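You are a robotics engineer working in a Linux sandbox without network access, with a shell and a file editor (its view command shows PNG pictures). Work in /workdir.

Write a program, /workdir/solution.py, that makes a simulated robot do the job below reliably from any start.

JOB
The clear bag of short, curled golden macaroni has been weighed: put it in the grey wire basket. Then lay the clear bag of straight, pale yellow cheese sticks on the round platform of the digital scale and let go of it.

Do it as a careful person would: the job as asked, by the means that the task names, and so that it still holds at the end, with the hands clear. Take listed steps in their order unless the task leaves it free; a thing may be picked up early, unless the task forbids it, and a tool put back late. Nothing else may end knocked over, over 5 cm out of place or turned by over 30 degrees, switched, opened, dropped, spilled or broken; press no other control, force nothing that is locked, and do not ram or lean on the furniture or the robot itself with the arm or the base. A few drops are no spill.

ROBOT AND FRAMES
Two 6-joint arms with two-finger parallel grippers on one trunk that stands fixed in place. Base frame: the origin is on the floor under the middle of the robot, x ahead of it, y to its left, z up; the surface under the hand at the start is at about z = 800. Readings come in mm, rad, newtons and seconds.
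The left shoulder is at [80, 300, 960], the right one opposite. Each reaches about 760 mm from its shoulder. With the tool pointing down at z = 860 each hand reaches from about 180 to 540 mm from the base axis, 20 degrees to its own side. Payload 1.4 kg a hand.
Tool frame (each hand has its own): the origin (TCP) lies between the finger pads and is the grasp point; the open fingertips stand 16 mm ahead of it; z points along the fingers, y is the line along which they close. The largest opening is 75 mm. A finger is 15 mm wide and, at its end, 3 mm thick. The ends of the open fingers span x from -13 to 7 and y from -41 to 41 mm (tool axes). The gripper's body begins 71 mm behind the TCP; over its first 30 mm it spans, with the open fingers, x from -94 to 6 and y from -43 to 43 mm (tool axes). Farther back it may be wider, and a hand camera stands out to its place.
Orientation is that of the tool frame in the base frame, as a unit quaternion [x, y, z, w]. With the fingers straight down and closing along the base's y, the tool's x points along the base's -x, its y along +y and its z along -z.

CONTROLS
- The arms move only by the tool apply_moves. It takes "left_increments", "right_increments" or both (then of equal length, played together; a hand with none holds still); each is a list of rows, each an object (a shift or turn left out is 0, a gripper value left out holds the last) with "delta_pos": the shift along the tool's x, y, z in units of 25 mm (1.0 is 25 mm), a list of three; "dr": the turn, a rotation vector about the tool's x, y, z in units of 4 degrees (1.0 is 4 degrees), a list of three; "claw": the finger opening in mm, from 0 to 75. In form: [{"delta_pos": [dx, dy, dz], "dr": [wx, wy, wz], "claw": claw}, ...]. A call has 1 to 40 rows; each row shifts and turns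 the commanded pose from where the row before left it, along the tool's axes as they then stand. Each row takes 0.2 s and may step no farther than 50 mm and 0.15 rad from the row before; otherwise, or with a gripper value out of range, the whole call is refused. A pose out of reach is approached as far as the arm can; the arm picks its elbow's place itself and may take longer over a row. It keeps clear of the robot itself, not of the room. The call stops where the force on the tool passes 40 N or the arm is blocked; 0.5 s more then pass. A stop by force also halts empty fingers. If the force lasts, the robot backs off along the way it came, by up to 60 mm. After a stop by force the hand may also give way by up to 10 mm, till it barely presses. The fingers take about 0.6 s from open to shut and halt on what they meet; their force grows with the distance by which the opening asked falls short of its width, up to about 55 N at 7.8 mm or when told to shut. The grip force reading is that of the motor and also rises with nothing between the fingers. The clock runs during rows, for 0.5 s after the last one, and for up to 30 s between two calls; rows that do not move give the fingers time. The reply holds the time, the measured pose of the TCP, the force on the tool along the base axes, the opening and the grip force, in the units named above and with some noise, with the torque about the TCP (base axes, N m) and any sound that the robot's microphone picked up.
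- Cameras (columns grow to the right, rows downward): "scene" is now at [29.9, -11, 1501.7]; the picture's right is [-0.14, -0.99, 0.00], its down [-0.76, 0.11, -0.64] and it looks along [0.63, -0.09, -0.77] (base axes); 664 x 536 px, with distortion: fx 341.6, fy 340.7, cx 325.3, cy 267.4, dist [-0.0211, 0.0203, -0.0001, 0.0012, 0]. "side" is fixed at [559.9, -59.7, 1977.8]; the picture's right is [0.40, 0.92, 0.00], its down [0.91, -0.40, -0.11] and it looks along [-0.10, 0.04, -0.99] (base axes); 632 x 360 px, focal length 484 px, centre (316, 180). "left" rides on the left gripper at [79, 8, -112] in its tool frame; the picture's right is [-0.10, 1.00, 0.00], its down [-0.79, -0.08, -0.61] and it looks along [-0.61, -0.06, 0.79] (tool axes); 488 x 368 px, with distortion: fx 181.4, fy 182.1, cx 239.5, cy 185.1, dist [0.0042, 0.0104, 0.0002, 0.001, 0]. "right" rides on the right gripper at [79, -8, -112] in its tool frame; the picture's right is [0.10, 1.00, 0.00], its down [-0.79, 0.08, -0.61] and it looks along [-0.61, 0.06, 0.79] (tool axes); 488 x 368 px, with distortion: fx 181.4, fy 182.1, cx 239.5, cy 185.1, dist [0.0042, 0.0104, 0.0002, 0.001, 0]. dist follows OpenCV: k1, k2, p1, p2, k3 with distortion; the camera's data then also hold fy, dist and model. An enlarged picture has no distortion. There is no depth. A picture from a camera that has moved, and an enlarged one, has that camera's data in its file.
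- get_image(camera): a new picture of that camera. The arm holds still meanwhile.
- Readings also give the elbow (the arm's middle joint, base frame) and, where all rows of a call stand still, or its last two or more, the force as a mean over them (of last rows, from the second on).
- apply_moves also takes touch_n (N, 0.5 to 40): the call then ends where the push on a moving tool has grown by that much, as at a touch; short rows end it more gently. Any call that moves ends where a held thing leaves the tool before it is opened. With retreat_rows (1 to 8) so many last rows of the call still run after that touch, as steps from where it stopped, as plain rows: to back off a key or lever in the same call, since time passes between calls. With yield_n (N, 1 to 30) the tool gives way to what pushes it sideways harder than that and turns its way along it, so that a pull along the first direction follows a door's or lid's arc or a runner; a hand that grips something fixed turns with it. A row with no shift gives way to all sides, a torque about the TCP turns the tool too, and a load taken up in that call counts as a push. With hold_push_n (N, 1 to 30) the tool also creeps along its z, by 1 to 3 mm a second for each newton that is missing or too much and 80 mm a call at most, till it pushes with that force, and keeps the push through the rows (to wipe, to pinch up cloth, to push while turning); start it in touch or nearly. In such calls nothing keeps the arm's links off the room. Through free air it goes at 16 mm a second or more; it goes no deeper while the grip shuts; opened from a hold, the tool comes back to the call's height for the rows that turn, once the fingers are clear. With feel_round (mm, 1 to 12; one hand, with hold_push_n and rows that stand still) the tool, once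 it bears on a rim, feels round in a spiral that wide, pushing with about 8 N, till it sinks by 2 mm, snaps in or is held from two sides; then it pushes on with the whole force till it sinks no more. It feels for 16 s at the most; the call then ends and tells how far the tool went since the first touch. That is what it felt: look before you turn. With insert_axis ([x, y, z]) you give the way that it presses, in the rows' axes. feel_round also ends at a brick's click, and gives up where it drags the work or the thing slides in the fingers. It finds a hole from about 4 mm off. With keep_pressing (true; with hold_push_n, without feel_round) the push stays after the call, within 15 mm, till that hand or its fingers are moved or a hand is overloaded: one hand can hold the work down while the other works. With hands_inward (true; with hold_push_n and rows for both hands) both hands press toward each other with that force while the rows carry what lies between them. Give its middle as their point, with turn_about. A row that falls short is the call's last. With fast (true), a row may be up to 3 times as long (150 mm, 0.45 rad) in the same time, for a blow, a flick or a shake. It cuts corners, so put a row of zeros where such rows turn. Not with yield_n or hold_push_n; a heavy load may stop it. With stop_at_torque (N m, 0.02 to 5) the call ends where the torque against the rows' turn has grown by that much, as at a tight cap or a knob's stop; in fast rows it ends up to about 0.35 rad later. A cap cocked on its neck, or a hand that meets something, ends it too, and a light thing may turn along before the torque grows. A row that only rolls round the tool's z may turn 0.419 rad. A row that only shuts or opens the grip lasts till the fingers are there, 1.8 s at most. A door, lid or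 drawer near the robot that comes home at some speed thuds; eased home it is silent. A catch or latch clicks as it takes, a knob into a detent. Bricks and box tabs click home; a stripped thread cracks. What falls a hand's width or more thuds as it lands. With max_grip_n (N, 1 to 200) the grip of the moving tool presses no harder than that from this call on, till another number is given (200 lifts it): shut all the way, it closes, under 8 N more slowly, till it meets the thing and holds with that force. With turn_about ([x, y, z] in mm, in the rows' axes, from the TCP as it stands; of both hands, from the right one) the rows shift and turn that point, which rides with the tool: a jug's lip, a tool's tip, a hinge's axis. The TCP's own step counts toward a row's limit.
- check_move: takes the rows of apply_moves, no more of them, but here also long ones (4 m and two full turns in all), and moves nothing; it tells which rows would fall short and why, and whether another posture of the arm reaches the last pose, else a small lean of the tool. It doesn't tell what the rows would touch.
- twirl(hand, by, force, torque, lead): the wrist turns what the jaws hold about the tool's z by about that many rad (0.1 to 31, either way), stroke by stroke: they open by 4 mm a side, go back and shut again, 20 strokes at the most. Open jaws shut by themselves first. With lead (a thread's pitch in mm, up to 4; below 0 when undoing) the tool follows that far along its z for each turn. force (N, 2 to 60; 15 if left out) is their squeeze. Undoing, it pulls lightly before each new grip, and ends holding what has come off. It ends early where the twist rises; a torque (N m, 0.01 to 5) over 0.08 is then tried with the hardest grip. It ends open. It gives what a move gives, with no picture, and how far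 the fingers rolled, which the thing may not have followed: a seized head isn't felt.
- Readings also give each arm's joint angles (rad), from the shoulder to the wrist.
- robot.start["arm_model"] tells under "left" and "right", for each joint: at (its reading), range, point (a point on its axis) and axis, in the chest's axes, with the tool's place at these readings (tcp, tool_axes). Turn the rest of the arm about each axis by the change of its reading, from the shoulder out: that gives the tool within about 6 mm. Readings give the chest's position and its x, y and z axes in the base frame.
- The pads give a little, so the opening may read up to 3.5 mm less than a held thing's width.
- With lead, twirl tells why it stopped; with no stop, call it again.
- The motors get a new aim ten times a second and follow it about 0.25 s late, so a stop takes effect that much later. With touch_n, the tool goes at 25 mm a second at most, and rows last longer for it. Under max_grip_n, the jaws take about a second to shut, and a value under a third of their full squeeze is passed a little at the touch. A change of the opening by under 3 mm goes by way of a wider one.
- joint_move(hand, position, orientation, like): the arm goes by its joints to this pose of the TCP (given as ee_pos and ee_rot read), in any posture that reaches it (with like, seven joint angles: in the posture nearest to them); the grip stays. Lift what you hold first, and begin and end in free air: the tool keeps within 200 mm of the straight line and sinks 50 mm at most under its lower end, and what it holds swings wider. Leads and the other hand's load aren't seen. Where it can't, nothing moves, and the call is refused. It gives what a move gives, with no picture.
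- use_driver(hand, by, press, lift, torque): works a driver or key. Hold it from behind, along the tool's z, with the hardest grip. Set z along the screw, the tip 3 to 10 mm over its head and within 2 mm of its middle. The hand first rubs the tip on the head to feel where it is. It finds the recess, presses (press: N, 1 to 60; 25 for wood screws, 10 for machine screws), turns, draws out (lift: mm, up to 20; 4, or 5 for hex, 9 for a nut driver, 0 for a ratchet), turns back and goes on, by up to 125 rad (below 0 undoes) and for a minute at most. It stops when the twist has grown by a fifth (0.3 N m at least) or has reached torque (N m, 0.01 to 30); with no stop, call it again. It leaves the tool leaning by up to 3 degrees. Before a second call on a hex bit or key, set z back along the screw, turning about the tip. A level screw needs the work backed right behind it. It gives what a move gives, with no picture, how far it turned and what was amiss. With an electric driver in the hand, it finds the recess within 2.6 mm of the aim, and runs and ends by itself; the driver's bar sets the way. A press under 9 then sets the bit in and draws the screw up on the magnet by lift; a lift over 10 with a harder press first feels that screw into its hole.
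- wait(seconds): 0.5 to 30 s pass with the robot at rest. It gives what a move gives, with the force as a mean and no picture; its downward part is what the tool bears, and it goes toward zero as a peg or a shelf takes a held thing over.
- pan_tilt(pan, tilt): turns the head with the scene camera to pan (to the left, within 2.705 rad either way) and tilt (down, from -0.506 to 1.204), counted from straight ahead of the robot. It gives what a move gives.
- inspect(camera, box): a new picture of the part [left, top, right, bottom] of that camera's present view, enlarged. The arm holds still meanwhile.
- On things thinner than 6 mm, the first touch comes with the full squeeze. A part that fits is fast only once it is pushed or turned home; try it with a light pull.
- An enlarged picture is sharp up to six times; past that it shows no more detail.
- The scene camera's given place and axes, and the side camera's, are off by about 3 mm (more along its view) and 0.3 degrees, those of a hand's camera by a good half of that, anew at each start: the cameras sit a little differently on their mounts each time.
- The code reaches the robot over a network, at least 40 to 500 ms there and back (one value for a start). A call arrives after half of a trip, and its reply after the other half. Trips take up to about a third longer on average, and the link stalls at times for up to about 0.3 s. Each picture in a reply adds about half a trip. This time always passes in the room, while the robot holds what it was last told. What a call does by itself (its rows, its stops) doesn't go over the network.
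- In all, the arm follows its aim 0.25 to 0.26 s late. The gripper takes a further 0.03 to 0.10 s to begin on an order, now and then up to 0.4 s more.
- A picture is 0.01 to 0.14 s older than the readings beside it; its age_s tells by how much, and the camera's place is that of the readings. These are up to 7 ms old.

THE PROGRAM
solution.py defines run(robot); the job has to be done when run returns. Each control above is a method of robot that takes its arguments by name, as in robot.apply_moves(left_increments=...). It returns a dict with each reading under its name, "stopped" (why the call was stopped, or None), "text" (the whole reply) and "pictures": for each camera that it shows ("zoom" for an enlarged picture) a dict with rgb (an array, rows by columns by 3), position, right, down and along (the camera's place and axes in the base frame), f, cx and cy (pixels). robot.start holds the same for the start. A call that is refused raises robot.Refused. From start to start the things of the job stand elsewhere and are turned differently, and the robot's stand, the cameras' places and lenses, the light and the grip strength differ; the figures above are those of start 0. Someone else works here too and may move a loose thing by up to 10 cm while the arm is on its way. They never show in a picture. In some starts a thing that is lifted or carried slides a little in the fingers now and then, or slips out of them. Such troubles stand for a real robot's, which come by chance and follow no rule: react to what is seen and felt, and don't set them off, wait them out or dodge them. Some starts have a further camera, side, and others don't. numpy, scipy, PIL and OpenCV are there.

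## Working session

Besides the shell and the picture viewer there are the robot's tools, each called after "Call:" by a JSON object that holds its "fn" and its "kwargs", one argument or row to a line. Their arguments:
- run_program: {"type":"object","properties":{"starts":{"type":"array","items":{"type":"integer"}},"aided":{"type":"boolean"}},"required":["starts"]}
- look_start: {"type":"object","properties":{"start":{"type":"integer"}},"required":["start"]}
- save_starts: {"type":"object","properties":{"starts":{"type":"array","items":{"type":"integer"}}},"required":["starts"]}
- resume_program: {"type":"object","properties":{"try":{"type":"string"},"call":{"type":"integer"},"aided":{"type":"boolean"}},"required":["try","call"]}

Start 0 reads:
time_s: 0.0
left_ee_pos: [396.5, 302.2, 885.1]
left_ee_rot: [0.002, 1.0, 0.003, 0.0]
left_ft_force: [0.9, 0.3, -0.2]
left_moment: [-0.01, 0.0, -0.01]
left_finger_gap: 74.9
left_finger_force: 0.2
left_joint angles: [-0.003, 0.466, 0.0, 1.63, 1.047, 1.576, -0.007]
left_elbow: [197.7, 297.2, 1195.8]
right_ee_pos: [377.9, -409.3, 874.8]
right_ee_rot: [-0.004, 1.0, -0.003, 0.0]
right_ft_force: [0.1, 0.4, 0.2]
right_moment: [-0.04, 0.01, 0.0]
right_finger_gap: 75.3
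right_finger_force: 0.0
right_joint angles: [-0.29, 0.466, 0.0, 1.672, 1.004, 1.576, -0.297]
right_elbow: [195.9, -338.0, 1195.2]
chest position: [-0.1, 0.1, 960.0]
chest axes: [[1.0, 0.0, 0.0], [0.0, 1.0, 0.0], [0.0, 0.0, 1.0]]
head pan, tilt: [-0.143, 0.878]
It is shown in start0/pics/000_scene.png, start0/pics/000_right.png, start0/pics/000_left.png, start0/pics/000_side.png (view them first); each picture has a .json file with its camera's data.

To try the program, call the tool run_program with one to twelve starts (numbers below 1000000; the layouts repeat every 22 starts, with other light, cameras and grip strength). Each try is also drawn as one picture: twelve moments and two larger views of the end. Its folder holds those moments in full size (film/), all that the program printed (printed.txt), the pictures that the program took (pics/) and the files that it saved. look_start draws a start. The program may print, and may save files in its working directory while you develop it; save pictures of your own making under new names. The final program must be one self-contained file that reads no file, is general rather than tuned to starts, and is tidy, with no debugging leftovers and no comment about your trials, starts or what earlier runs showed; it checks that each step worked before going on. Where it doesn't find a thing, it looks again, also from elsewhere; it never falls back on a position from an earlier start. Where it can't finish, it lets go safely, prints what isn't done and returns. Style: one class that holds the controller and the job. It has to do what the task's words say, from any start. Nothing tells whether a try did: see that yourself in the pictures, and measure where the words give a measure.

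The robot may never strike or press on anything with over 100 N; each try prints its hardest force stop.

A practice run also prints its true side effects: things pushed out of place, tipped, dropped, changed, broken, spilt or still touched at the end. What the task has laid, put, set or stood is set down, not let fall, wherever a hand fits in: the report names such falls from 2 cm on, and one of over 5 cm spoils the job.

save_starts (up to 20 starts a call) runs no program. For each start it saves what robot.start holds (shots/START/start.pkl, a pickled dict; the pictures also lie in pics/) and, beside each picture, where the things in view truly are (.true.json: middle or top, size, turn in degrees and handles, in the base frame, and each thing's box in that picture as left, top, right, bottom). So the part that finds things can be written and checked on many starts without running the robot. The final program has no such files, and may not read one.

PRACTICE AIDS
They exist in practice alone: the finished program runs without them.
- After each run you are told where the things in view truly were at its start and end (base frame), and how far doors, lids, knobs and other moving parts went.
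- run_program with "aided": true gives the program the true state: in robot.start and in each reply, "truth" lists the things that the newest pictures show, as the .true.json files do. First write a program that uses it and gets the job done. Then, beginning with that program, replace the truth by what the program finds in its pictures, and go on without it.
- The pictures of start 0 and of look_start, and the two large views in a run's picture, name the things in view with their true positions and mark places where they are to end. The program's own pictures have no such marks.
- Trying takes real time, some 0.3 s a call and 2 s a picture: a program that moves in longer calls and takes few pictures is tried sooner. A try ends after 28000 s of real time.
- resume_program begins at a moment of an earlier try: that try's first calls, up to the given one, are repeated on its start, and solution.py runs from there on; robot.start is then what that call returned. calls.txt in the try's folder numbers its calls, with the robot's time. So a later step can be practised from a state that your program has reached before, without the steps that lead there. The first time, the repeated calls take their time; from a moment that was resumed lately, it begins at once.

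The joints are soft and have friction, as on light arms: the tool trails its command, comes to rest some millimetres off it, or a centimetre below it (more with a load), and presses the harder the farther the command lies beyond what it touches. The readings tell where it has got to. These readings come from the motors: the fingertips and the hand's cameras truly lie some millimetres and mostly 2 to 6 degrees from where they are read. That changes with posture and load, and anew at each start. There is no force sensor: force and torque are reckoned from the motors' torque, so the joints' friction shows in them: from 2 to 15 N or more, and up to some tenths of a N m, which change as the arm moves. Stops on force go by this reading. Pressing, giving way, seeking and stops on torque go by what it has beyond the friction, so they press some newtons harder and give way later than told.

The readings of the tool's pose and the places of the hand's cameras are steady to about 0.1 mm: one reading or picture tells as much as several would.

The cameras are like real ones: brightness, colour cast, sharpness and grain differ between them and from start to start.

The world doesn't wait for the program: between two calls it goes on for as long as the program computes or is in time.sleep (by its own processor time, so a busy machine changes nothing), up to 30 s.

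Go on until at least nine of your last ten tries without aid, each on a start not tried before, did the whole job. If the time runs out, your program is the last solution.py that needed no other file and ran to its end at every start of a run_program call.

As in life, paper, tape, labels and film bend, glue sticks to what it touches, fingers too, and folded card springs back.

```bash
cd /workdir; ls -laR . | head -50; cat start0/pics/*.json; nproc; free -g; python3 -V; pip list 2>/dev/null
```

```text
.:
total 16
drwxr-xr-x  4 agent agent 4096 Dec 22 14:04 .
drwxr-xr-x 22 root  root  4096 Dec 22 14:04 ..
drwxr-xr-x  2 agent agent 4096 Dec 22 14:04 pics
drwxr-xr-x  3 agent agent 4096 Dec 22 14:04 start0

./pics:
total 8
drwxr-xr-x 2 agent agent 4096 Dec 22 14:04 .
drwxr-xr-x 4 agent agent 4096 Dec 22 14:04 ..

./start0:
total 12
drwxr-xr-x 3 agent agent 4096 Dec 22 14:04 .
drwxr-xr-x 4 agent agent 4096 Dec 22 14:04 ..
drwxr-xr-x 2 agent agent 4096 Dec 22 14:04 pics

./start0/pics:
total 1344
drwxr-xr-x 2 agent agent   4096 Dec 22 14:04 .
drwxr-xr-x 3 agent agent   4096 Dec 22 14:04 ..
-rw-r--r-- 1 agent agent    271 Jan  1  1970 000_left.json
-rw-r--r-- 1 agent agent 239966 Jan  1  1970 000_left.png
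-rw-r--r-- 1 agent agent    272 Jan  1  1970 000_right.json
-rw-r--r-- 1 agent agent 241018 Jan  1  1970 000_right.png
-rw-r--r-- 1 agent agent    275 Jan  1  1970 000_scene.json
-rw-r--r-- 1 agent agent 484471 Jan  1  1970 000_scene.png
-rw-r--r-- 1 agent agent    194 Jan  1  1970 000_side.json
-rw-r--r-- 1 agent agent 376938 Jan  1  1970 000_side.png
{"position": [317.3, 309.2, 997.1], "right": [0.0999, 0.995, 0.0058], "down": [0.7865, -0.0825, 0.6121], "along": [0.6094, -0.0566, -0.7908], "f": 181.4, "cx": 239.5, "cy": 185.1, "fy": 182.1, "dist": [0.0042, 0.0104, 0.0002, 0.001, 0], "model": "radial", "age_s": 0.046}{"position": [299.1, -418.4, 987.3], "right": [-0.1045, 0.9945, -0.0057], "down": [0.7859, 0.0862, 0.6124], "along": [0.6094, 0.0595, -0.7906], "f": 181.4, "cx": 239.5, "cy": 185.1, "fy": 182.1, "dist": [0.0042, 0.0104, 0.0002, 0.001, 0], "model": "radial", "age_s": 0.02}{"position": [29.9, -11.0, 1501.7], "right": [-0.1427, -0.9898, 0.0], "down": [-0.7618, 0.1099, -0.6384], "along": [0.6318, -0.0911, -0.7697], "f": 341.6, "cx": 325.3, "cy": 267.4, "fy": 340.7, "dist": [-0.0211, 0.0203, -0.0001, 0.0012, 0], "model": "radial", "age_s": 0.018}{"position": [559.9, -59.7, 1977.8], "right": [0.3992, 0.9169, 0.0], "down": [0.9111, -0.3967, -0.1124], "along": [-0.103, 0.0449, -0.9937], "f": 483.5, "cx": 316.0, "cy": 180.0, "age_s": 0.114}2
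               total        used        free      shared  buff/cache   available
Mem:               3           0           3           0           0           3
Swap:              0           0           0
Python 3.13.15
```

View /workdir/start0/pics/000_scene.png

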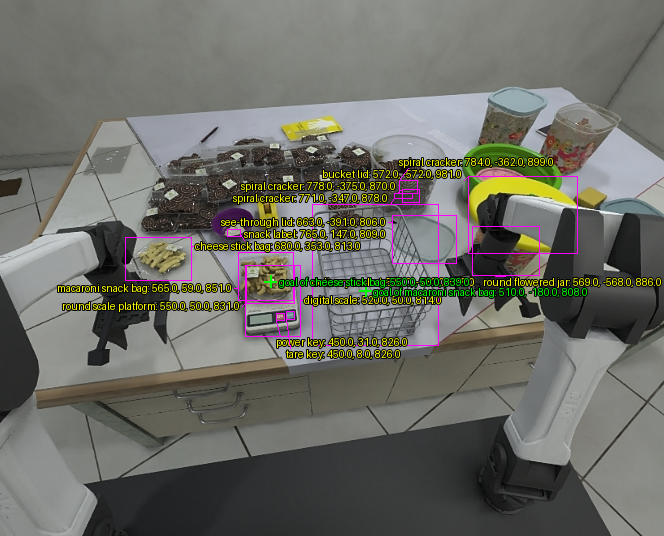

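View /workdir/start0/pics/000_right.png

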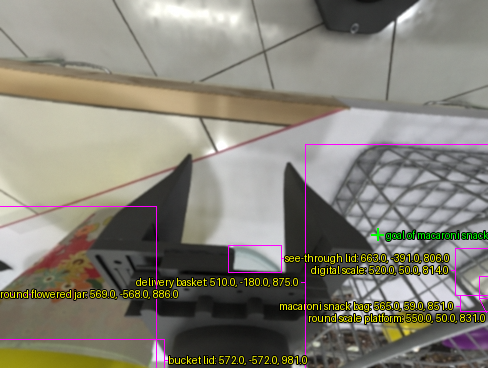

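View /workdir/start0/pics/000_left.png

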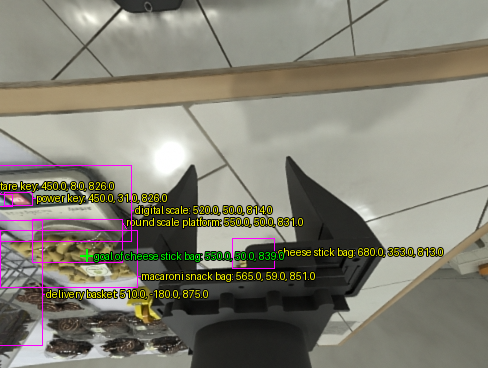

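View /workdir/start0/pics/000_side.png

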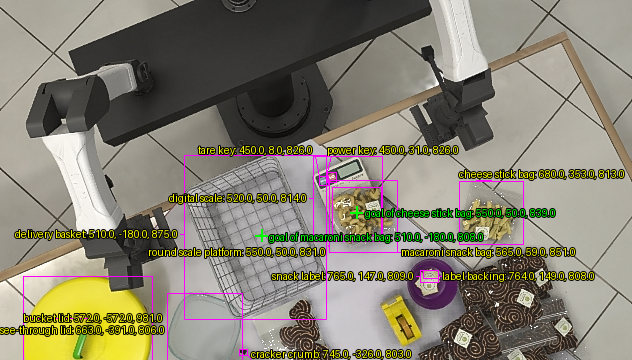

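Call:
{"fn": "save_starts", "kwargs": {
  "starts": [0,1,2,3,4,5,6,7,8,9,10,11,12,13,14,15,16,17,18,19]
}}

```text
shots/0: start.pkl, pics/000_scene.true.json, pics/000_right.true.json, pics/000_left.true.json, pics/000_side.true.json
shots/1: start.pkl, pics/000_scene.true.json, pics/000_right.true.json, pics/000_left.true.json, pics/000_side.true.json
shots/2: start.pkl, pics/000_scene.true.json, pics/000_right.true.json, pics/000_left.true.json, pics/000_side.true.json
shots/3: start.pkl, pics/000_scene.true.json, pics/000_right.true.json, pics/000_left.true.json, pics/000_side.true.json
shots/4: start.pkl, pics/000_scene.true.json, pics/000_right.true.json, pics/000_left.true.json, pics/000_side.true.json
shots/5: start.pkl, pics/000_scene.true.json, pics/000_right.true.json, pics/000_left.true.json, pics/000_side.true.json
shots/6: start.pkl, pics/000_scene.true.json, pics/000_right.true.json, pics/000_left.true.json, pics/000_side.true.json
shots/7: start.pkl, pics/000_scene.true.json, pics/000_right.true.json, pics/000_left.true.json, pics/000_side.true.json
shots/8: start.pkl, pics/000_scene.true.json, pics/000_right.true.json, pics/000_left.true.json, pics/000_side.true.json
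shots/9: start.pkl, pics/000_scene.true.json, pics/000_right.true.json, pics/000_left.true.json, pics/000_side.true.json
shots/10: start.pkl, pics/000_scene.true.json, pics/000_right.true.json, pics/000_left.true.json, pics/000_side.true.json
shots/11: start.pkl, pics/000_scene.true.json, pics/000_right.true.json, pics/000_left.true.json, pics/000_side.true.json
shots/12: start.pkl, pics/000_scene.true.json, pics/000_right.true.json, pics/000_left.true.json, pics/000_side.true.json
shots/13: start.pkl, pics/000_scene.true.json, pics/000_right.true.json, pics/000_left.true.json, pics/000_side.true.json
shots/14: start.pkl, pics/000_scene.true.json, pics/000_right.true.json, pics/000_left.true.json, pics/000_side.true.json
shots/15: start.pkl, pics/000_scene.true.json, pics/000_right.true.json, pics/000_left.true.json, pics/000_side.true.json
shots/16: start.pkl, pics/000_scene.true.json, pics/000_right.true.json, pics/000_left.true.json, pics/000_side.true.json
shots/17: start.pkl, pics/000_scene.true.json, pics/000_right.true.json, pics/000_left.true.json, pics/000_side.true.json
shots/18: start.pkl, pics/000_scene.true.json, pics/000_right.true.json, pics/000_left.true.json, pics/000_side.true.json
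shots/19: start.pkl, pics/000_scene.true.json, pics/000_right.true.json, pics/000_left.true.json, pics/000_side.true.json
```

```bash
cd /workdir; ls shots shots/0 shots/0/pics; cat shots/0/pics/*scene.true.json; python3 -c "
import numpy, scipy, cv2, PIL; print(numpy.__version__, scipy.__version__, cv2.__version__, PIL.__version__)
import importlib
for m in ['sklearn','torch','matplotlib','skimage','numba']:
    try: importlib.import_module(m); print(m,'ok')
    except Exception as e: print(m,'no')
"; which gcc g++ cc
```

```text
shots:
0
1
10
11
12
13
14
15
16
17
18
19
2
3
4
5
6
7
8
9

shots/0:
pics
start.pkl

shots/0/pics:
000_left.json
000_left.png
000_left.true.json
000_right.json
000_right.png
000_right.true.json
000_scene.json
000_scene.png
000_scene.true.json
000_side.json
000_side.png
000_side.true.json
{"time_s": 0.0, "things": [{"name": "macaroni snack bag", "centre": [565.0, 59.0, 851.0], "size": [124.0, 136.0, 30.0], "yaw": -90.0, "tilt": 0, "foot_top_z": [836.0, 866.0], "box": [238, 252, 293, 300]}, {"name": "delivery basket", "centre": [510.0, -180.0, 875.0], "size": [300.0, 220.0, 150.0], "yaw": 0.0, "tilt": 0, "foot_top_z": [800.0, 950.0], "box": [312, 204, 438, 345]}, {"name": "cheese stick bag", "centre": [680.0, 353.0, 813.0], "size": [126.0, 127.0, 26.0], "yaw": 51.0, "tilt": 0, "foot_top_z": [800.0, 826.0], "box": [125, 237, 191, 280]}, {"name": "round scale platform", "centre": [550.0, 50.0, 831.0], "size": [117.0, 117.0, 9.0], "yaw": -90.0, "tilt": 0, "foot_top_z": [827.0, 836.0], "box": [246, 265, 294, 303]}, {"name": "round flowered jar", "centre": [569.0, -568.0, 886.0], "size": [172.0, 172.0, 172.0], "yaw": 110.0, "tilt": 0, "foot_top_z": [800.0, 972.0], "box": [472, 226, 539, 275]}, {"name": "bucket lid", "centre": [572.0, -572.0, 981.0], "size":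 [259.0, 259.0, 42.0], "yaw": -90.0, "tilt": 0, "foot_top_z": [960.0, 1002.0], "handles": [[572.0, -572.0, 996.0]], "box": [468, 176, 577, 253]}, {"name": "power key", "centre": [450.0, 31.0, 826.0], "handles": [[450.0, 31.0, 828.0]], "moves": "slides", "axis": [0.0, 0.0, -1.0], "now": -0.0, "shut_open": [0.0, 2.0], "box": [276, 313, 284, 320]}, {"name": "digital scale", "centre": [520.0, 50.0, 814.0], "size": [124.0, 190.0, 29.0], "yaw": -90.0, "tilt": 0, "foot_top_z": [800.0, 829.0], "box": [245, 265, 300, 336]}, {"name": "see-through lid", "centre": [663.0, -391.0, 806.0], "size": [161.0, 161.0, 13.0], "yaw": -42.0, "tilt": 0, "foot_top_z": [800.0, 813.0], "box": [392, 215, 456, 263]}, {"name": "tare key", "centre": [450.0, 8.0, 826.0], "handles": [[450.0, 8.0, 828.0]], "moves": "slides", "axis": [0.0, 0.0, -1.0], "now": -0.0, "shut_open": [0.0, 2.0], "box": [286, 311, 294, 319]}, {"name": "cracker crumb", "centre": [745.0, -326.0, 803.0], "size": [21.0, 17.0, 7.0], "yaw": -90.0, "tilt": 3, "foot_top_z": [799.0, 807.0]}, {"name": "spiral cracker", "centre": [771.0, -347.0, 878.0], "size": [55.0, 40.0, 6.0], "yaw": -118.0, "tilt": 131, "foot_top_z": [860.0, 896.0], "box": [394, 193, 412, 198]}, {"name": "spiral cracker", "centre": [778.0, -375.0, 870.0], "size": [50.0, 41.0, 7.0], "yaw": -113.0, "tilt": 109, "foot_top_z": [840.0, 901.0], "box": [402, 189, 419, 202]}, {"name": "label backing", "centre": [764.0, 149.0, 808.0], "size": [36.0, 36.0, 0.0], "yaw": -30.0, "tilt": 180, "foot_top_z": [808.0, 809.0]}, {"name": "snack label", "centre": [765.0, 147.0, 809.0], "size": [32.0, 32.0, 0.0], "yaw": -80.0, "tilt": 0, "foot_top_z": [809.0, 810.0], "box": [227, 229, 240, 236]}, {"name": "spiral cracker", "centre": [784.0, -362.0, 899.0], "size": [52.0, 39.0, 6.0], "yaw": -104.0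, "tilt": 28, "foot_top_z": [882.0, 917.0], "box": [399, 180, 417, 193]}]}2.3.5 1.16.1 4.12.0 12.3.0
sklearn no
torch no
matplotlib no
skimage no
numba nowhich: no gcc in (/usr/local/sbin:/usr/local/bin:/usr/sbin:/usr/bin:/sbin:/bin)
which: no g++ in (/usr/local/sbin:/usr/local/bin:/usr/sbin:/usr/bin:/sbin:/bin)
which: no cc in (/usr/local/sbin:/usr/local/bin:/usr/sbin:/usr/bin:/sbin:/bin)
```

Call:
{"fn": "save_starts", "kwargs": {
  "starts": [20,21]
}}

```text
shots/20: start.pkl, pics/000_scene.true.json, pics/000_right.true.json, pics/000_left.true.json, pics/000_side.true.json
shots/21: start.pkl, pics/000_scene.true.json, pics/000_right.true.json, pics/000_left.true.json, pics/000_side.true.json
```

```bash
cd /workdir; cat > summ.py <<'E'
import json,pickle,sys,glob
for s in range(20):
    d=pickle.load(open(f'shots/{s}/start.pkl','rb'))
    th={}
    for f in glob.glob(f'shots/{s}/pics/*.true.json'):
        for t in json.load(open(f))['things']: th[t['name']]=t
    o=f"{s:2d} "
    for n in ['macaroni snack bag','cheese stick bag','round scale platform','digital scale','delivery basket']:
        t=th.get(n)
        o+=f"| {n[:4]} {[int(x) for x in t['centre']]} y{int(t['yaw'])} " + (f"{[int(x) for x in t['size']]}" if 'bag' in n else '') if t else '| none'
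    print(o)
    print('      L',d['left_ee_pos'],'R',d['right_ee_pos'],d['pictures']['scene']['position'],d['head pan, tilt'] if 'head pan, tilt' in d else '', list(d['pictures']))
d=pickle.load(open(f'shots/0/start.pkl','rb'))
for k,v in d.items():
    if k!='pictures': print(k,':',v)
for k,v in d['pictures'].items(): print(k,{a:(b if a!='rgb' else b.shape) for a,b in v.items()})
E
python3 summ.py
```

```text
 0 | maca [565, 59, 851] y-90 [124, 136, 30]| chee [680, 353, 813] y51 [126, 127, 26]| roun [550, 50, 831] y-90 | digi [520, 50, 814] y-90 | deli [510, -180, 875] y0 
      L [396.5, 302.2, 885.1] R [377.9, -409.3, 874.8] [  29.9  -11.  1501.7] [-0.143, 0.878] ['scene', 'right', 'left', 'side']
 1 | maca [565, -41, 851] y-90 [124, 136, 30]| chee [504, 193, 813] y63 [126, 127, 26]| roun [550, -50, 831] y-90 | digi [520, -50, 814] y-90 | deli [510, -280, 875] y0 
      L [393.5, 302.1, 891.4] R [398.1, -300.9, 884.2] [  27.8  -21.2 1501.8] [-0.279, 0.878] ['scene', 'right', 'left', 'side']
 2 | maca [565, 9, 851] y-90 [124, 136, 30]| chee [518, 264, 813] y-12 [126, 127, 26]| roun [550, 0, 831] y-90 | digi [520, 0, 814] y-90 | deli [510, -230, 875] y0 
      L [393.3, 303.1, 888.6] R [388.7, -221.2, 886.5] [  33.1    5.6 1505.7] [0.07, 0.827] ['scene', 'right', 'left', 'side']
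 3 | maca [565, 59, 851] y-90 [124, 136, 30]| chee [502, 362, 813] y42 [126, 127, 26]| roun [550, 50, 831] y-90 | digi [520, 50, 814] y-90 | deli [510, -180, 875] y0 
      L [398.8, 299.4, 884.5] R [378.9, -408.8, 884.5] [  27.5    5.7 1497.6] [0.079, 0.932] ['scene', 'right', 'left', 'side']
 4 | maca [515, 9, 851] y-90 [124, 136, 30]| chee [503, 233, 813] y52 [126, 127, 26]| roun [500, 0, 831] y-90 | digi [470, 0, 814] y-90 | deli [460, -230, 875] y0 
      L [398.2, 301.9, 885.8] R [387.9, -221.3, 885.1] [  21.5    2.2 1490.6] [0.033, 1.033] ['scene', 'right', 'left', 'side']
 5 | maca [565, 9, 851] y-90 [124, 136, 30]| chee [588, 212, 813] y-130 [126, 127, 26]| roun [550, 0, 831] y-90 | digi [520, 0, 814] y-90 | deli [510, -230, 875] y0 
      L [394.0, 302.8, 887.1] R [389.4, -221.7, 886.2] [  26.4   -4.7 1496.1] [-0.065, 0.953] ['scene', 'right', 'left', 'side']
 6 | maca [615, 9, 851] y-90 [124, 136, 30]| chee [596, 169, 813] y10 [126, 127, 26]| roun [600, 0, 831] y-90 | digi [570, 0, 814] y-90 | deli [561, -230, 875] y0 
      L [398.0, 303.1, 886.2] R [308.3, -300.1, 885.3] [  27.3   -5.7 1497.4] [-0.079, 0.935] ['scene', 'right', 'left', 'side']
 7 | maca [565, 9, 851] y-90 [124, 136, 30]| chee [514, 293, 813] y-24 [126, 127, 26]| roun [550, 0, 831] y-90 | digi [520, 0, 814] y-90 | deli [510, -230, 875] y0 
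      L [398.1, 299.6, 889.5] R [392.9, -220.9, 888.6] [ 2.1600e+01 -2.0000e-01  1.4905e+03] [-0.003, 1.033] ['scene', 'right', 'left', 'side']
 8 | maca [565, 9, 851] y-90 [124, 136, 30]| chee [512, 246, 813] y-55 [126, 127, 26]| roun [550, 0, 831] y-90 | digi [520, 0, 814] y-90 | deli [510, -230, 875] y0 
      L [396.6, 301.7, 887.0] R [389.4, -221.5, 886.6] [  25.6   -8.  1495.6] [-0.112, 0.962] ['scene', 'right', 'left', 'side']
 9 | maca [615, 9, 851] y-90 [124, 136, 30]| chee [660, 212, 813] y-70 [126, 127, 26]| roun [600, 0, 831] y-90 | digi [570, 0, 814] y-90 | deli [560, -230, 875] y0 
      L [397.0, 300.8, 885.1] R [307.2, -299.9, 884.2] [  32.6    3.  1504.7] [0.038, 0.84] ['scene', 'right', 'left', 'side']
10 | maca [615, 59, 851] y-90 [124, 136, 30]| chee [567, 238, 813] y-92 [126, 127, 26]| roun [600, 50, 831] y-90 | digi [570, 50, 814] y-90 | deli [560, -180, 875] y0 
      L [394.8, 300.6, 888.9] R [306.9, -299.7, 884.2] [  32.3   -6.5 1504.6] [-0.084, 0.841] ['scene', 'right', 'left', 'side']
11 | maca [565, 9, 851] y-90 [124, 136, 30]| chee [503, 180, 813] y101 [126, 127, 26]| roun [550, 0, 831] y-90 | digi [520, 0, 814] y-90 | deli [510, -230, 875] y0 
      L [396.4, 301.1, 889.4] R [393.6, -221.1, 888.4] [1.7900e+01 5.0000e-01 1.4868e+03] [0.009, 1.089] ['scene', 'right', 'left', 'side']
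12 | maca [615, 9, 851] y-90 [124, 136, 30]| chee [729, 280, 813] y-93 [126, 127, 26]| roun [600, 0, 831] y-90 | digi [570, 0, 814] y-90 | deli [560, -230, 875] y0 
      L [398.0, 299.5, 884.7] R [307.4, -299.7, 884.5] [  32.1  -13.9 1505.7] [-0.176, 0.827] ['scene', 'right', 'left', 'side']
13 | maca [515, 9, 851] y-90 [124, 136, 30]| chee [479, 164, 813] y-119 [126, 127, 26]| roun [500, 0, 831] y-90 | digi [470, 0, 814] y-90 | deli [460, -230, 875] y0 
      L [396.9, 298.9, 884.5] R [387.0, -223.3, 882.4] [  21.6  -10.6 1491.4] [-0.155, 1.019] ['scene', 'right', 'left', 'side']
14 | maca [565, 9, 851] y-90 [124, 136, 30]| chee [523, 260, 813] y90 [126, 127, 26]| roun [550, 0, 831] y-90 | digi [520, 0, 814] y-90 | deli [510, -230, 875] y0 
      L [397.0, 299.7, 886.8] R [389.1, -222.8, 885.5] [ 2.6700e+01 -7.0000e-01  1.4964e+03] [-0.009, 0.949] ['scene', 'right', 'left', 'side']
15 | maca [565, 9, 851] y-90 [124, 136, 30]| chee [616, 194, 813] y96 [126, 127, 26]| roun [550, 0, 831] y-90 | digi [520, 0, 814] y-90 | deli [510, -230, 875] y0 
      L [399.3, 301.0, 886.7] R [388.6, -223.2, 885.7] [  33.7  -16.1 1509. ] [-0.199, 0.785] ['scene', 'right', 'left', 'side']
16 | maca [615, 9, 851] y-90 [124, 136, 30]| chee [498, 231, 813] y83 [126, 127, 26]| roun [600, 0, 831] y-90 | digi [570, 0, 814] y-90 | deli [560, -230, 875] y0 
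      L [397.8, 302.7, 886.1] R [306.8, -300.3, 884.7] [  35.7  -15.9 1512.5] [-0.192, 0.744] ['scene', 'right', 'left', 'side']
17 | maca [565, 9, 851] y-90 [124, 136, 30]| chee [604, 267, 813] y147 [126, 127, 26]| roun [550, 0, 831] y-90 | digi [520, 0, 814] y-90 | deli [510, -230, 875] y0 
      L [397.8, 296.0, 886.7] R [393.0, -221.3, 888.2] [2.0400e+01 5.0000e-01 1.4893e+03] [0.007, 1.051] ['scene', 'right', 'left', 'side']
18 | maca [565, 9, 851] y-90 [124, 136, 30]| chee [599, 168, 813] y-87 [126, 127, 26]| roun [550, 0, 831] y-90 | digi [520, 0, 814] y-90 | deli [461, -189, 875] y-178 
      L [397.3, 298.2, 886.2] R [387.2, -218.9, 885.4] [  15.   -17.2 1486.4] [-0.274, 1.098] ['scene', 'right', 'left', 'side']
19 | maca [565, 9, 851] y-90 [124, 136, 30]| chee [660, 322, 813] y-3 [126, 127, 26]| roun [550, 0, 831] y-90 | digi [520, 0, 814] y-90 | deli [510, -230, 875] y0 
      L [397.5, 295.9, 889.0] R [390.2, -221.7, 888.7] [  20.1   -8.8 1489.6] [-0.131, 1.047] ['scene', 'right', 'left', 'side']
stopped : None
text : time_s: 0.0
left_ee_pos: [396.5, 302.2, 885.1]
left_ee_rot: [0.002, 1.0, 0.003, 0.0]
left_ft_force: [0.9, 0.3, -0.2]
left_moment: [-0.01, 0.0, -0.01]
left_finger_gap: 74.9
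left_finger_force: 0.2
left_joint angles: [-0.003, 0.466, 0.0, 1.63, 1.047, 1.576, -0.007]
left_elbow: [197.7, 297.2, 1195.8]
right_ee_pos: [377.9, -409.3, 874.8]
right_ee_rot: [-0.004, 1.0, -0.003, 0.0]
right_ft_force: [0.1, 0.4, 0.2]
right_moment: [-0.04, 0.01, 0.0]
right_finger_gap: 75.3
right_finger_force: 0.0
right_joint angles: [-0.29, 0.466, 0.0, 1.672, 1.004, 1.576, -0.297]
right_elbow: [195.9, -338.0, 1195.2]
chest position: [-0.1, 0.1, 960.0]
chest axes: [[1.0, 0.0, 0.0], [0.0, 1.0, 0.0], [0.0, 0.0, 1.0]]
head pan, tilt: [-0.143, 0.878]
time_s : 0.0
left_ee_pos : [396.5, 302.2, 885.1]
left_ee_rot : [0.002, 1.0, 0.003, 0.0]
left_ft_force : [0.9, 0.3, -0.2]
left_moment : [-0.01, 0.0, -0.01]
left_finger_gap : 74.9
left_finger_force : 0.2
left_joint angles : [-0.003, 0.466, 0.0, 1.63, 1.047, 1.576, -0.007]
left_elbow : [197.7, 297.2, 1195.8]
right_ee_pos : [377.9, -409.3, 874.8]
right_ee_rot : [-0.004, 1.0, -0.003, 0.0]
right_ft_force : [0.1, 0.4, 0.2]
right_moment : [-0.04, 0.01, 0.0]
right_finger_gap : 75.3
right_finger_force : 0.0
right_joint angles : [-0.29, 0.466, 0.0, 1.672, 1.004, 1.576, -0.297]
right_elbow : [195.9, -338.0, 1195.2]
chest position : [-0.1, 0.1, 960.0]
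chest axes : [[1.0, 0.0, 0.0], [0.0, 1.0, 0.0], [0.0, 0.0, 1.0]]
head pan, tilt : [-0.143, 0.878]
arm_model : {'left': {'at': [-0.00297, 0.4653, 0.0, 1.62961, 1.04667, 1.57621, -0.00628], 'range': [[-2.58309, 3.01942], [-1.53589, 2.05949], [0.0, 0.0], [0.03491, 3.05433], [-1.53589, 1.53589], [0.03491, 3.10669], [-2.05949, 2.05949]], 'point': [[60.0, 300.0, -40.9], [80.0, 300.0, 0.0], [80.0, 300.0, 0.0], [198.4, 300.4, 235.9], [440.6, 301.1, 165.3], [480.1, 301.3, 91.3], [440.6, 301.3, 56.0]], 'axis': [[0.0, 0.0, -1.0], [-0.003, 1.0, 0.0], [0.0, 0.0, 0.0], [-0.003, 1.0, 0.0], [-0.003, 1.0, 0.0], [1.0, 0.003, 0.0002], [-0.0001, -0.0054, 1.0]], 'slides': [False, False, False, False, False, False, False], 'tcp': [396.6, 302.2, -75.0], 'tool_axes': [[-1.0, 0.0032, -0.0001], [0.0032, 1.0, 0.0054], [0.0001, 0.0054, -1.0]]}, 'right': {'at': [-0.29007, 0.4653, 0.0, 1.67133, 1.00269, 1.57621, -0.29671], 'range': [[-2.58309, 3.01942], [-1.53589, 2.05949], [0.0, 0.0], [0.03491, 3.05433], [-1.53589, 1.53589], [0.03491, 3.10669], [-2.05949, 2.05949]], 'point': [[60.0, -300.0, -40.9], [79.2, -305.7, 0.0], [79.2, -305.7, 0.0], [192.7, -339.6, 235.9], [421.7, -407.9, 155.3], [459.7, -419.3, 81.4], [421.9, -408.2, 46.0]], 'axis': [[0.0, 0.0, 1.0], [0.2861, 0.9582, 0.0], [0.0, 0.0, 0.0], [0.2861, 0.9582, 0.0], [0.2861, 0.9582, 0.0], [-0.9582, 0.2861, -0.0023], [0.0007, -0.0059, -1.0]], 'slides': [False, False, False, False, False, False, False], 'tcp': [377.9, -409.3, -85.1], 'tool_axes': [[-1.0, -0.0065, -0.0007], [-0.0065, 1.0, -0.0059], [0.0007, -0.0059, -1.0]]}}
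scene {'position': array([  29.9,  -11. , 1501.7]), 'right': array([-0.1427, -0.9898,  0.    ]), 'down': array([-0.7618,  0.1099, -0.6384]), 'along': array([ 0.6318, -0.0911, -0.7697]), 'f': 341.6, 'cx': 325.3, 'cy': 267.4, 'fy': 340.7, 'dist': array([-0.0211,  0.0203, -0.0001,  0.0012,  0.    ]), 'model': 'radial', 'age_s': 0.018, 'rgb': (536, 664, 3)}
right {'position': array([ 299.1, -418.4,  987.3]), 'right': array([-0.1045,  0.9945, -0.0057]), 'down': array([0.7859, 0.0862, 0.6124]), 'along': array([ 0.6094,  0.0595, -0.7906]), 'f': 181.4, 'cx': 239.5, 'cy': 185.1, 'fy': 182.1, 'dist': array([0.0042, 0.0104, 0.0002, 0.001 , 0.    ]), 'model': 'radial', 'age_s': 0.02, 'rgb': (368, 488, 3)}
left {'position': array([317.3, 309.2, 997.1]), 'right': array([0.0999, 0.995 , 0.0058]), 'down': array([ 0.7865, -0.0825,  0.6121]), 'along': array([ 0.6094, -0.0566, -0.7908]), 'f': 181.4, 'cx': 239.5, 'cy': 185.1, 'fy': 182.1, 'dist': array([0.0042, 0.0104, 0.0002, 0.001 , 0.    ]), 'model': 'radial', 'age_s': 0.046, 'rgb': (368, 488, 3)}
side {'position': array([ 559.9,  -59.7, 1977.8]), 'right': array([0.3992, 0.9169, 0.    ]), 'down': array([ 0.9111, -0.3967, -0.1124]), 'along': array([-0.103 ,  0.0449, -0.9937]), 'f': 483.5, 'cx': 316.0, 'cy': 180.0, 'age_s': 0.114, 'rgb': (360, 632, 3)}
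```

```bash
cd /workdir; mkdir -p v; cat > mont.py <<'E'
import pickle,numpy as np,cv2
def sheet(ims,cols):
    h=max(i.shape[0] for i in ims);w=max(i.shape[1] for i in ims)
    rows=(len(ims)+cols-1)//cols
    o=np.zeros((rows*h,cols*w,3),np.uint8)
    for k,i in enumerate(ims): o[k//cols*h:k//cols*h+i.shape[0],k%cols*w:k%cols*w+i.shape[1]]=i
    return o
if __name__=='__main__':
  for part in range(2):
    ims=[]
    for s in range(part*12,min(22,part*12+12)):
        d=pickle.load(open(f'shots/{s}/start.pkl','rb'))
        im=d['pictures']['scene']['rgb'][:,:,::-1].copy()
        im=im[20:400]
        cv2.putText(im,str(s),(10,30),0,1,(0,0,255),2)
        ims.append(im)
    cv2.imwrite(f'v/m{part}.png',sheet(ims,3))
  d=pickle.load(open(f'shots/0/start.pkl','rb'))
  cv2.imwrite('v/s0.png',cv2.resize(d['pictures']['scene']['rgb'][150:380,80:460,::-1],None,fx=4,fy=4,interpolation=cv2.INTER_CUBIC))
E
python3 mont.py
```

```text
(no output)
```

View /workdir/v/m0.png

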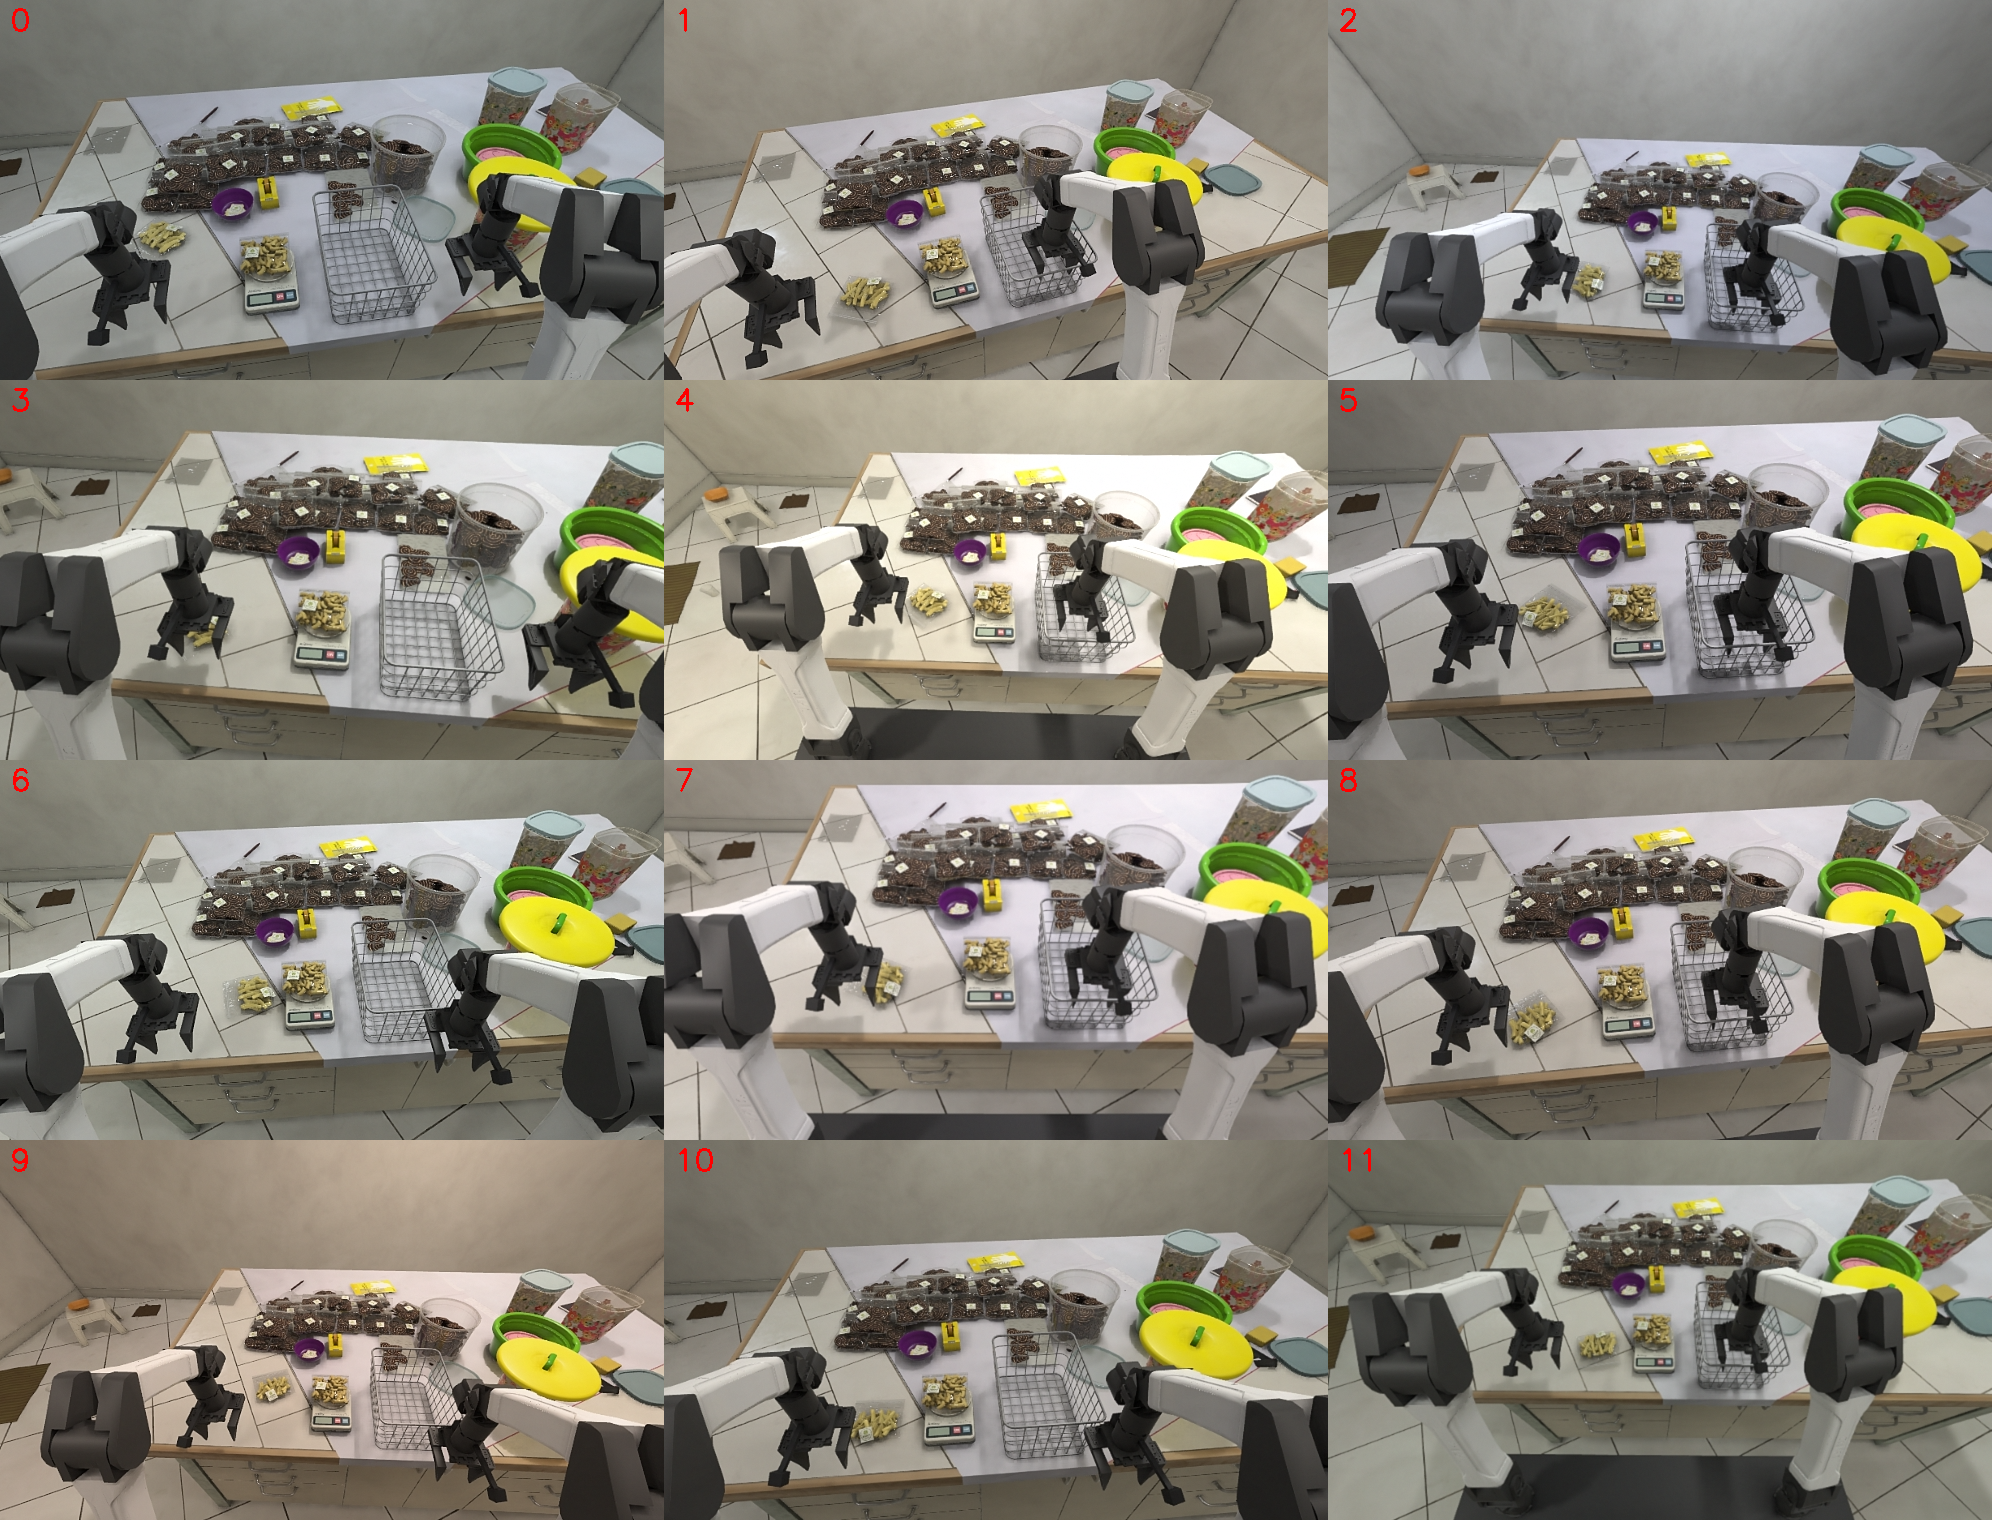

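View /workdir/v/s0.png

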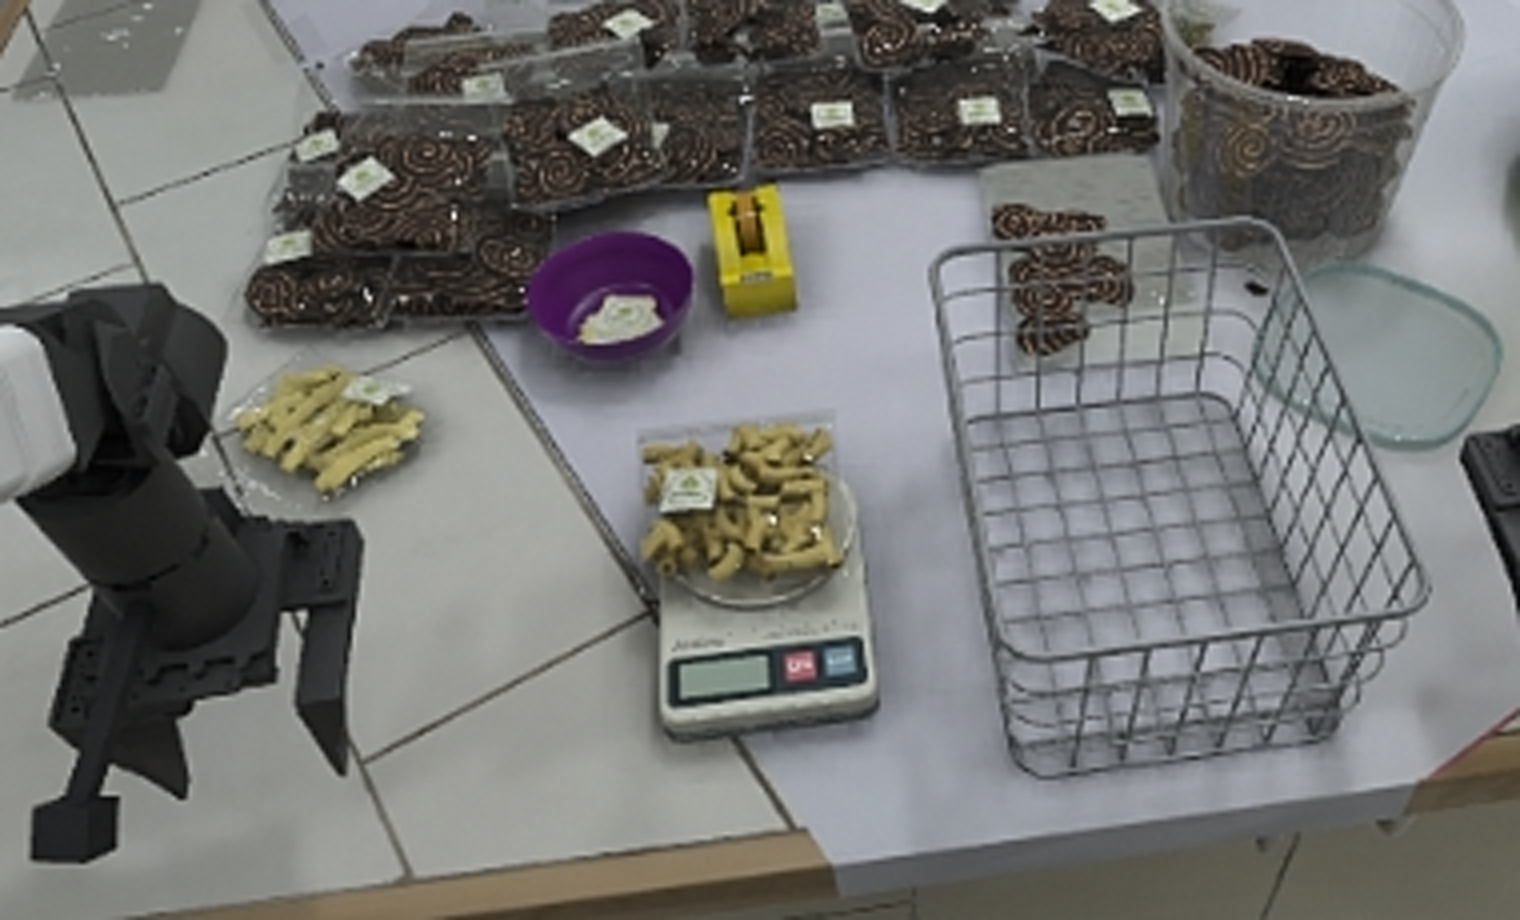

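```bash
cd /workdir; cat > kin.py <<'E'
import numpy as np
from scipy.spatial.transform import Rotation as Rot
from scipy.optimize import least_squares
class Arm:
    def __init__(s, m, chest):
        s.at=np.array(m['at']); s.rng=np.array(m['range']); s.pt=np.array(m['point'])+chest
        s.ax=np.array(m['axis']); s.tcp=np.array(m['tcp'])+chest; s.R=np.array(m['tool_axes']).T
        s.idx=[i for i in range(7) if np.linalg.norm(s.ax[i])>.5]
    def fk(s,q,joints=False):
        R=np.eye(3); t=np.zeros(3); J=[]
        for i in s.idx:
            r=Rot.from_rotvec(s.ax[i]/np.linalg.norm(s.ax[i])*(q[i]-s.at[i])).as_matrix()
            J.append(R@s.pt[i]+t)
            t=R@(s.pt[i]-r@s.pt[i])+t; R=R@r
        return (R@s.tcp+t, R@s.R, J) if joints else (R@s.tcp+t, R@s.R)
    def ik(s,p,R,q0=None):
        q=(s.at if q0 is None else np.array(q0)).copy()
        lo,hi=s.rng[s.idx,0]+.03,s.rng[s.idx,1]-.03
        def res(x):
            q[s.idx]=x; pp,RR=s.fk(q)
            return np.r_[pp-p,200*Rot.from_matrix(R@RR.T).as_rotvec()]
        r=least_squares(res,np.clip(q[s.idx],lo+1e-3,hi-1e-3),bounds=(lo,hi),max_nfev=60)
        q[s.idx]=r.x
        return q.copy(),np.linalg.norm(r.fun)
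def ori(az,tilt,roll=0):
    "fingers lean by tilt from straight down toward azimuth az; roll about the fingers"
    R0=np.diag([-1.,1,-1])
    return Rot.from_euler('z',az,degrees=True).as_matrix()@Rot.from_euler('y',-tilt,degrees=True).as_matrix()@R0@Rot.from_euler('z',roll,degrees=True).as_matrix()
if __name__=='__main__':
    import pickle
    d=pickle.load(open('shots/0/start.pkl','rb'))
    A=Arm(d['arm_model']['left'],np.array(d['chest position']))
    for z in (810,850,900,1000):
      for roll in (0,90):
        o=f'z{z} roll{roll}: '
        for tilt in (0,15,30,45,60,75,90):
            ok=[r for r in range(200,820,10) if A.ik(np.array([60+r,300,z]),ori(0,tilt,roll))[1]<1]
            o+=f' t{tilt}:{ok[0]}-{ok[-1]}' if ok else f' t{tilt}:none'
        print(o)
E
time python3 kin.py
cat > solution.py <<'E'
import numpy as np, cv2
def run(robot):
    for t in robot.start['truth']: print(t)
    print(robot.start.keys())
    def px(p,c):
        d=np.array(p)-c['position']; z=d@c['along']
        return c['cx']+c['f']*(d@c['right'])/z, c['cy']+c['f']*(d@c['down'])/z
    T={t['name']:t for t in robot.start['truth']}
    for cam in ('scene','side'):
      for n in ('macaroni snack bag','cheese stick bag'):
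        u,v=px(T[n]['centre'],robot.start['pictures'][cam])
        r=robot.inspect(camera=cam,box=[int(u-55),int(v-45),int(u+55),int(v+45)])
        print(r['text'], {k:(v if k!='rgb' else v.shape) for k,v in r['pictures']['zoom'].items()})
    r=robot.apply_moves(right_increments=[{'delta_pos':[0,0,-1]}]*6,left_increments=[{'delta_pos':[0,0,-1]}]*6)
    print(r['text'],r.keys(),r['pictures'].keys())
E
```

```text
z810 roll0:  t0:200-480 t15:200-540 t30:200-610 t45:240-670 t60:300-720 t75:420-750 t90:570-760
z810 roll90:  t0:200-520 t15:200-590 t30:200-650 t45:280-700 t60:320-740 t75:470-760 t90:580-750
z850 roll0:  t0:200-470 t15:200-530 t30:200-600 t45:200-660 t60:290-720 t75:340-750 t90:540-770
z850 roll90:  t0:200-510 t15:200-580 t30:200-640 t45:250-700 t60:320-740 t75:430-760 t90:570-760
z900 roll0:  t0:200-450 t15:200-520 t30:200-590 t45:200-650 t60:200-710 t75:320-750 t90:480-770
z900 roll90:  t0:200-490 t15:200-560 t30:200-630 t45:200-690 t60:290-740 t75:340-760 t90:530-770
z1000 roll0:  t0:200-340 t15:200-460 t30:200-540 t45:200-610 t60:200-680 t75:200-730 t90:300-770
z1000 roll90:  t0:200-380 t15:200-510 t30:200-590 t45:200-660 t60:200-710 t75:200-750 t90:340-770
real	0m44.321s
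user	0m44.347s
sys	0m0.078s
```

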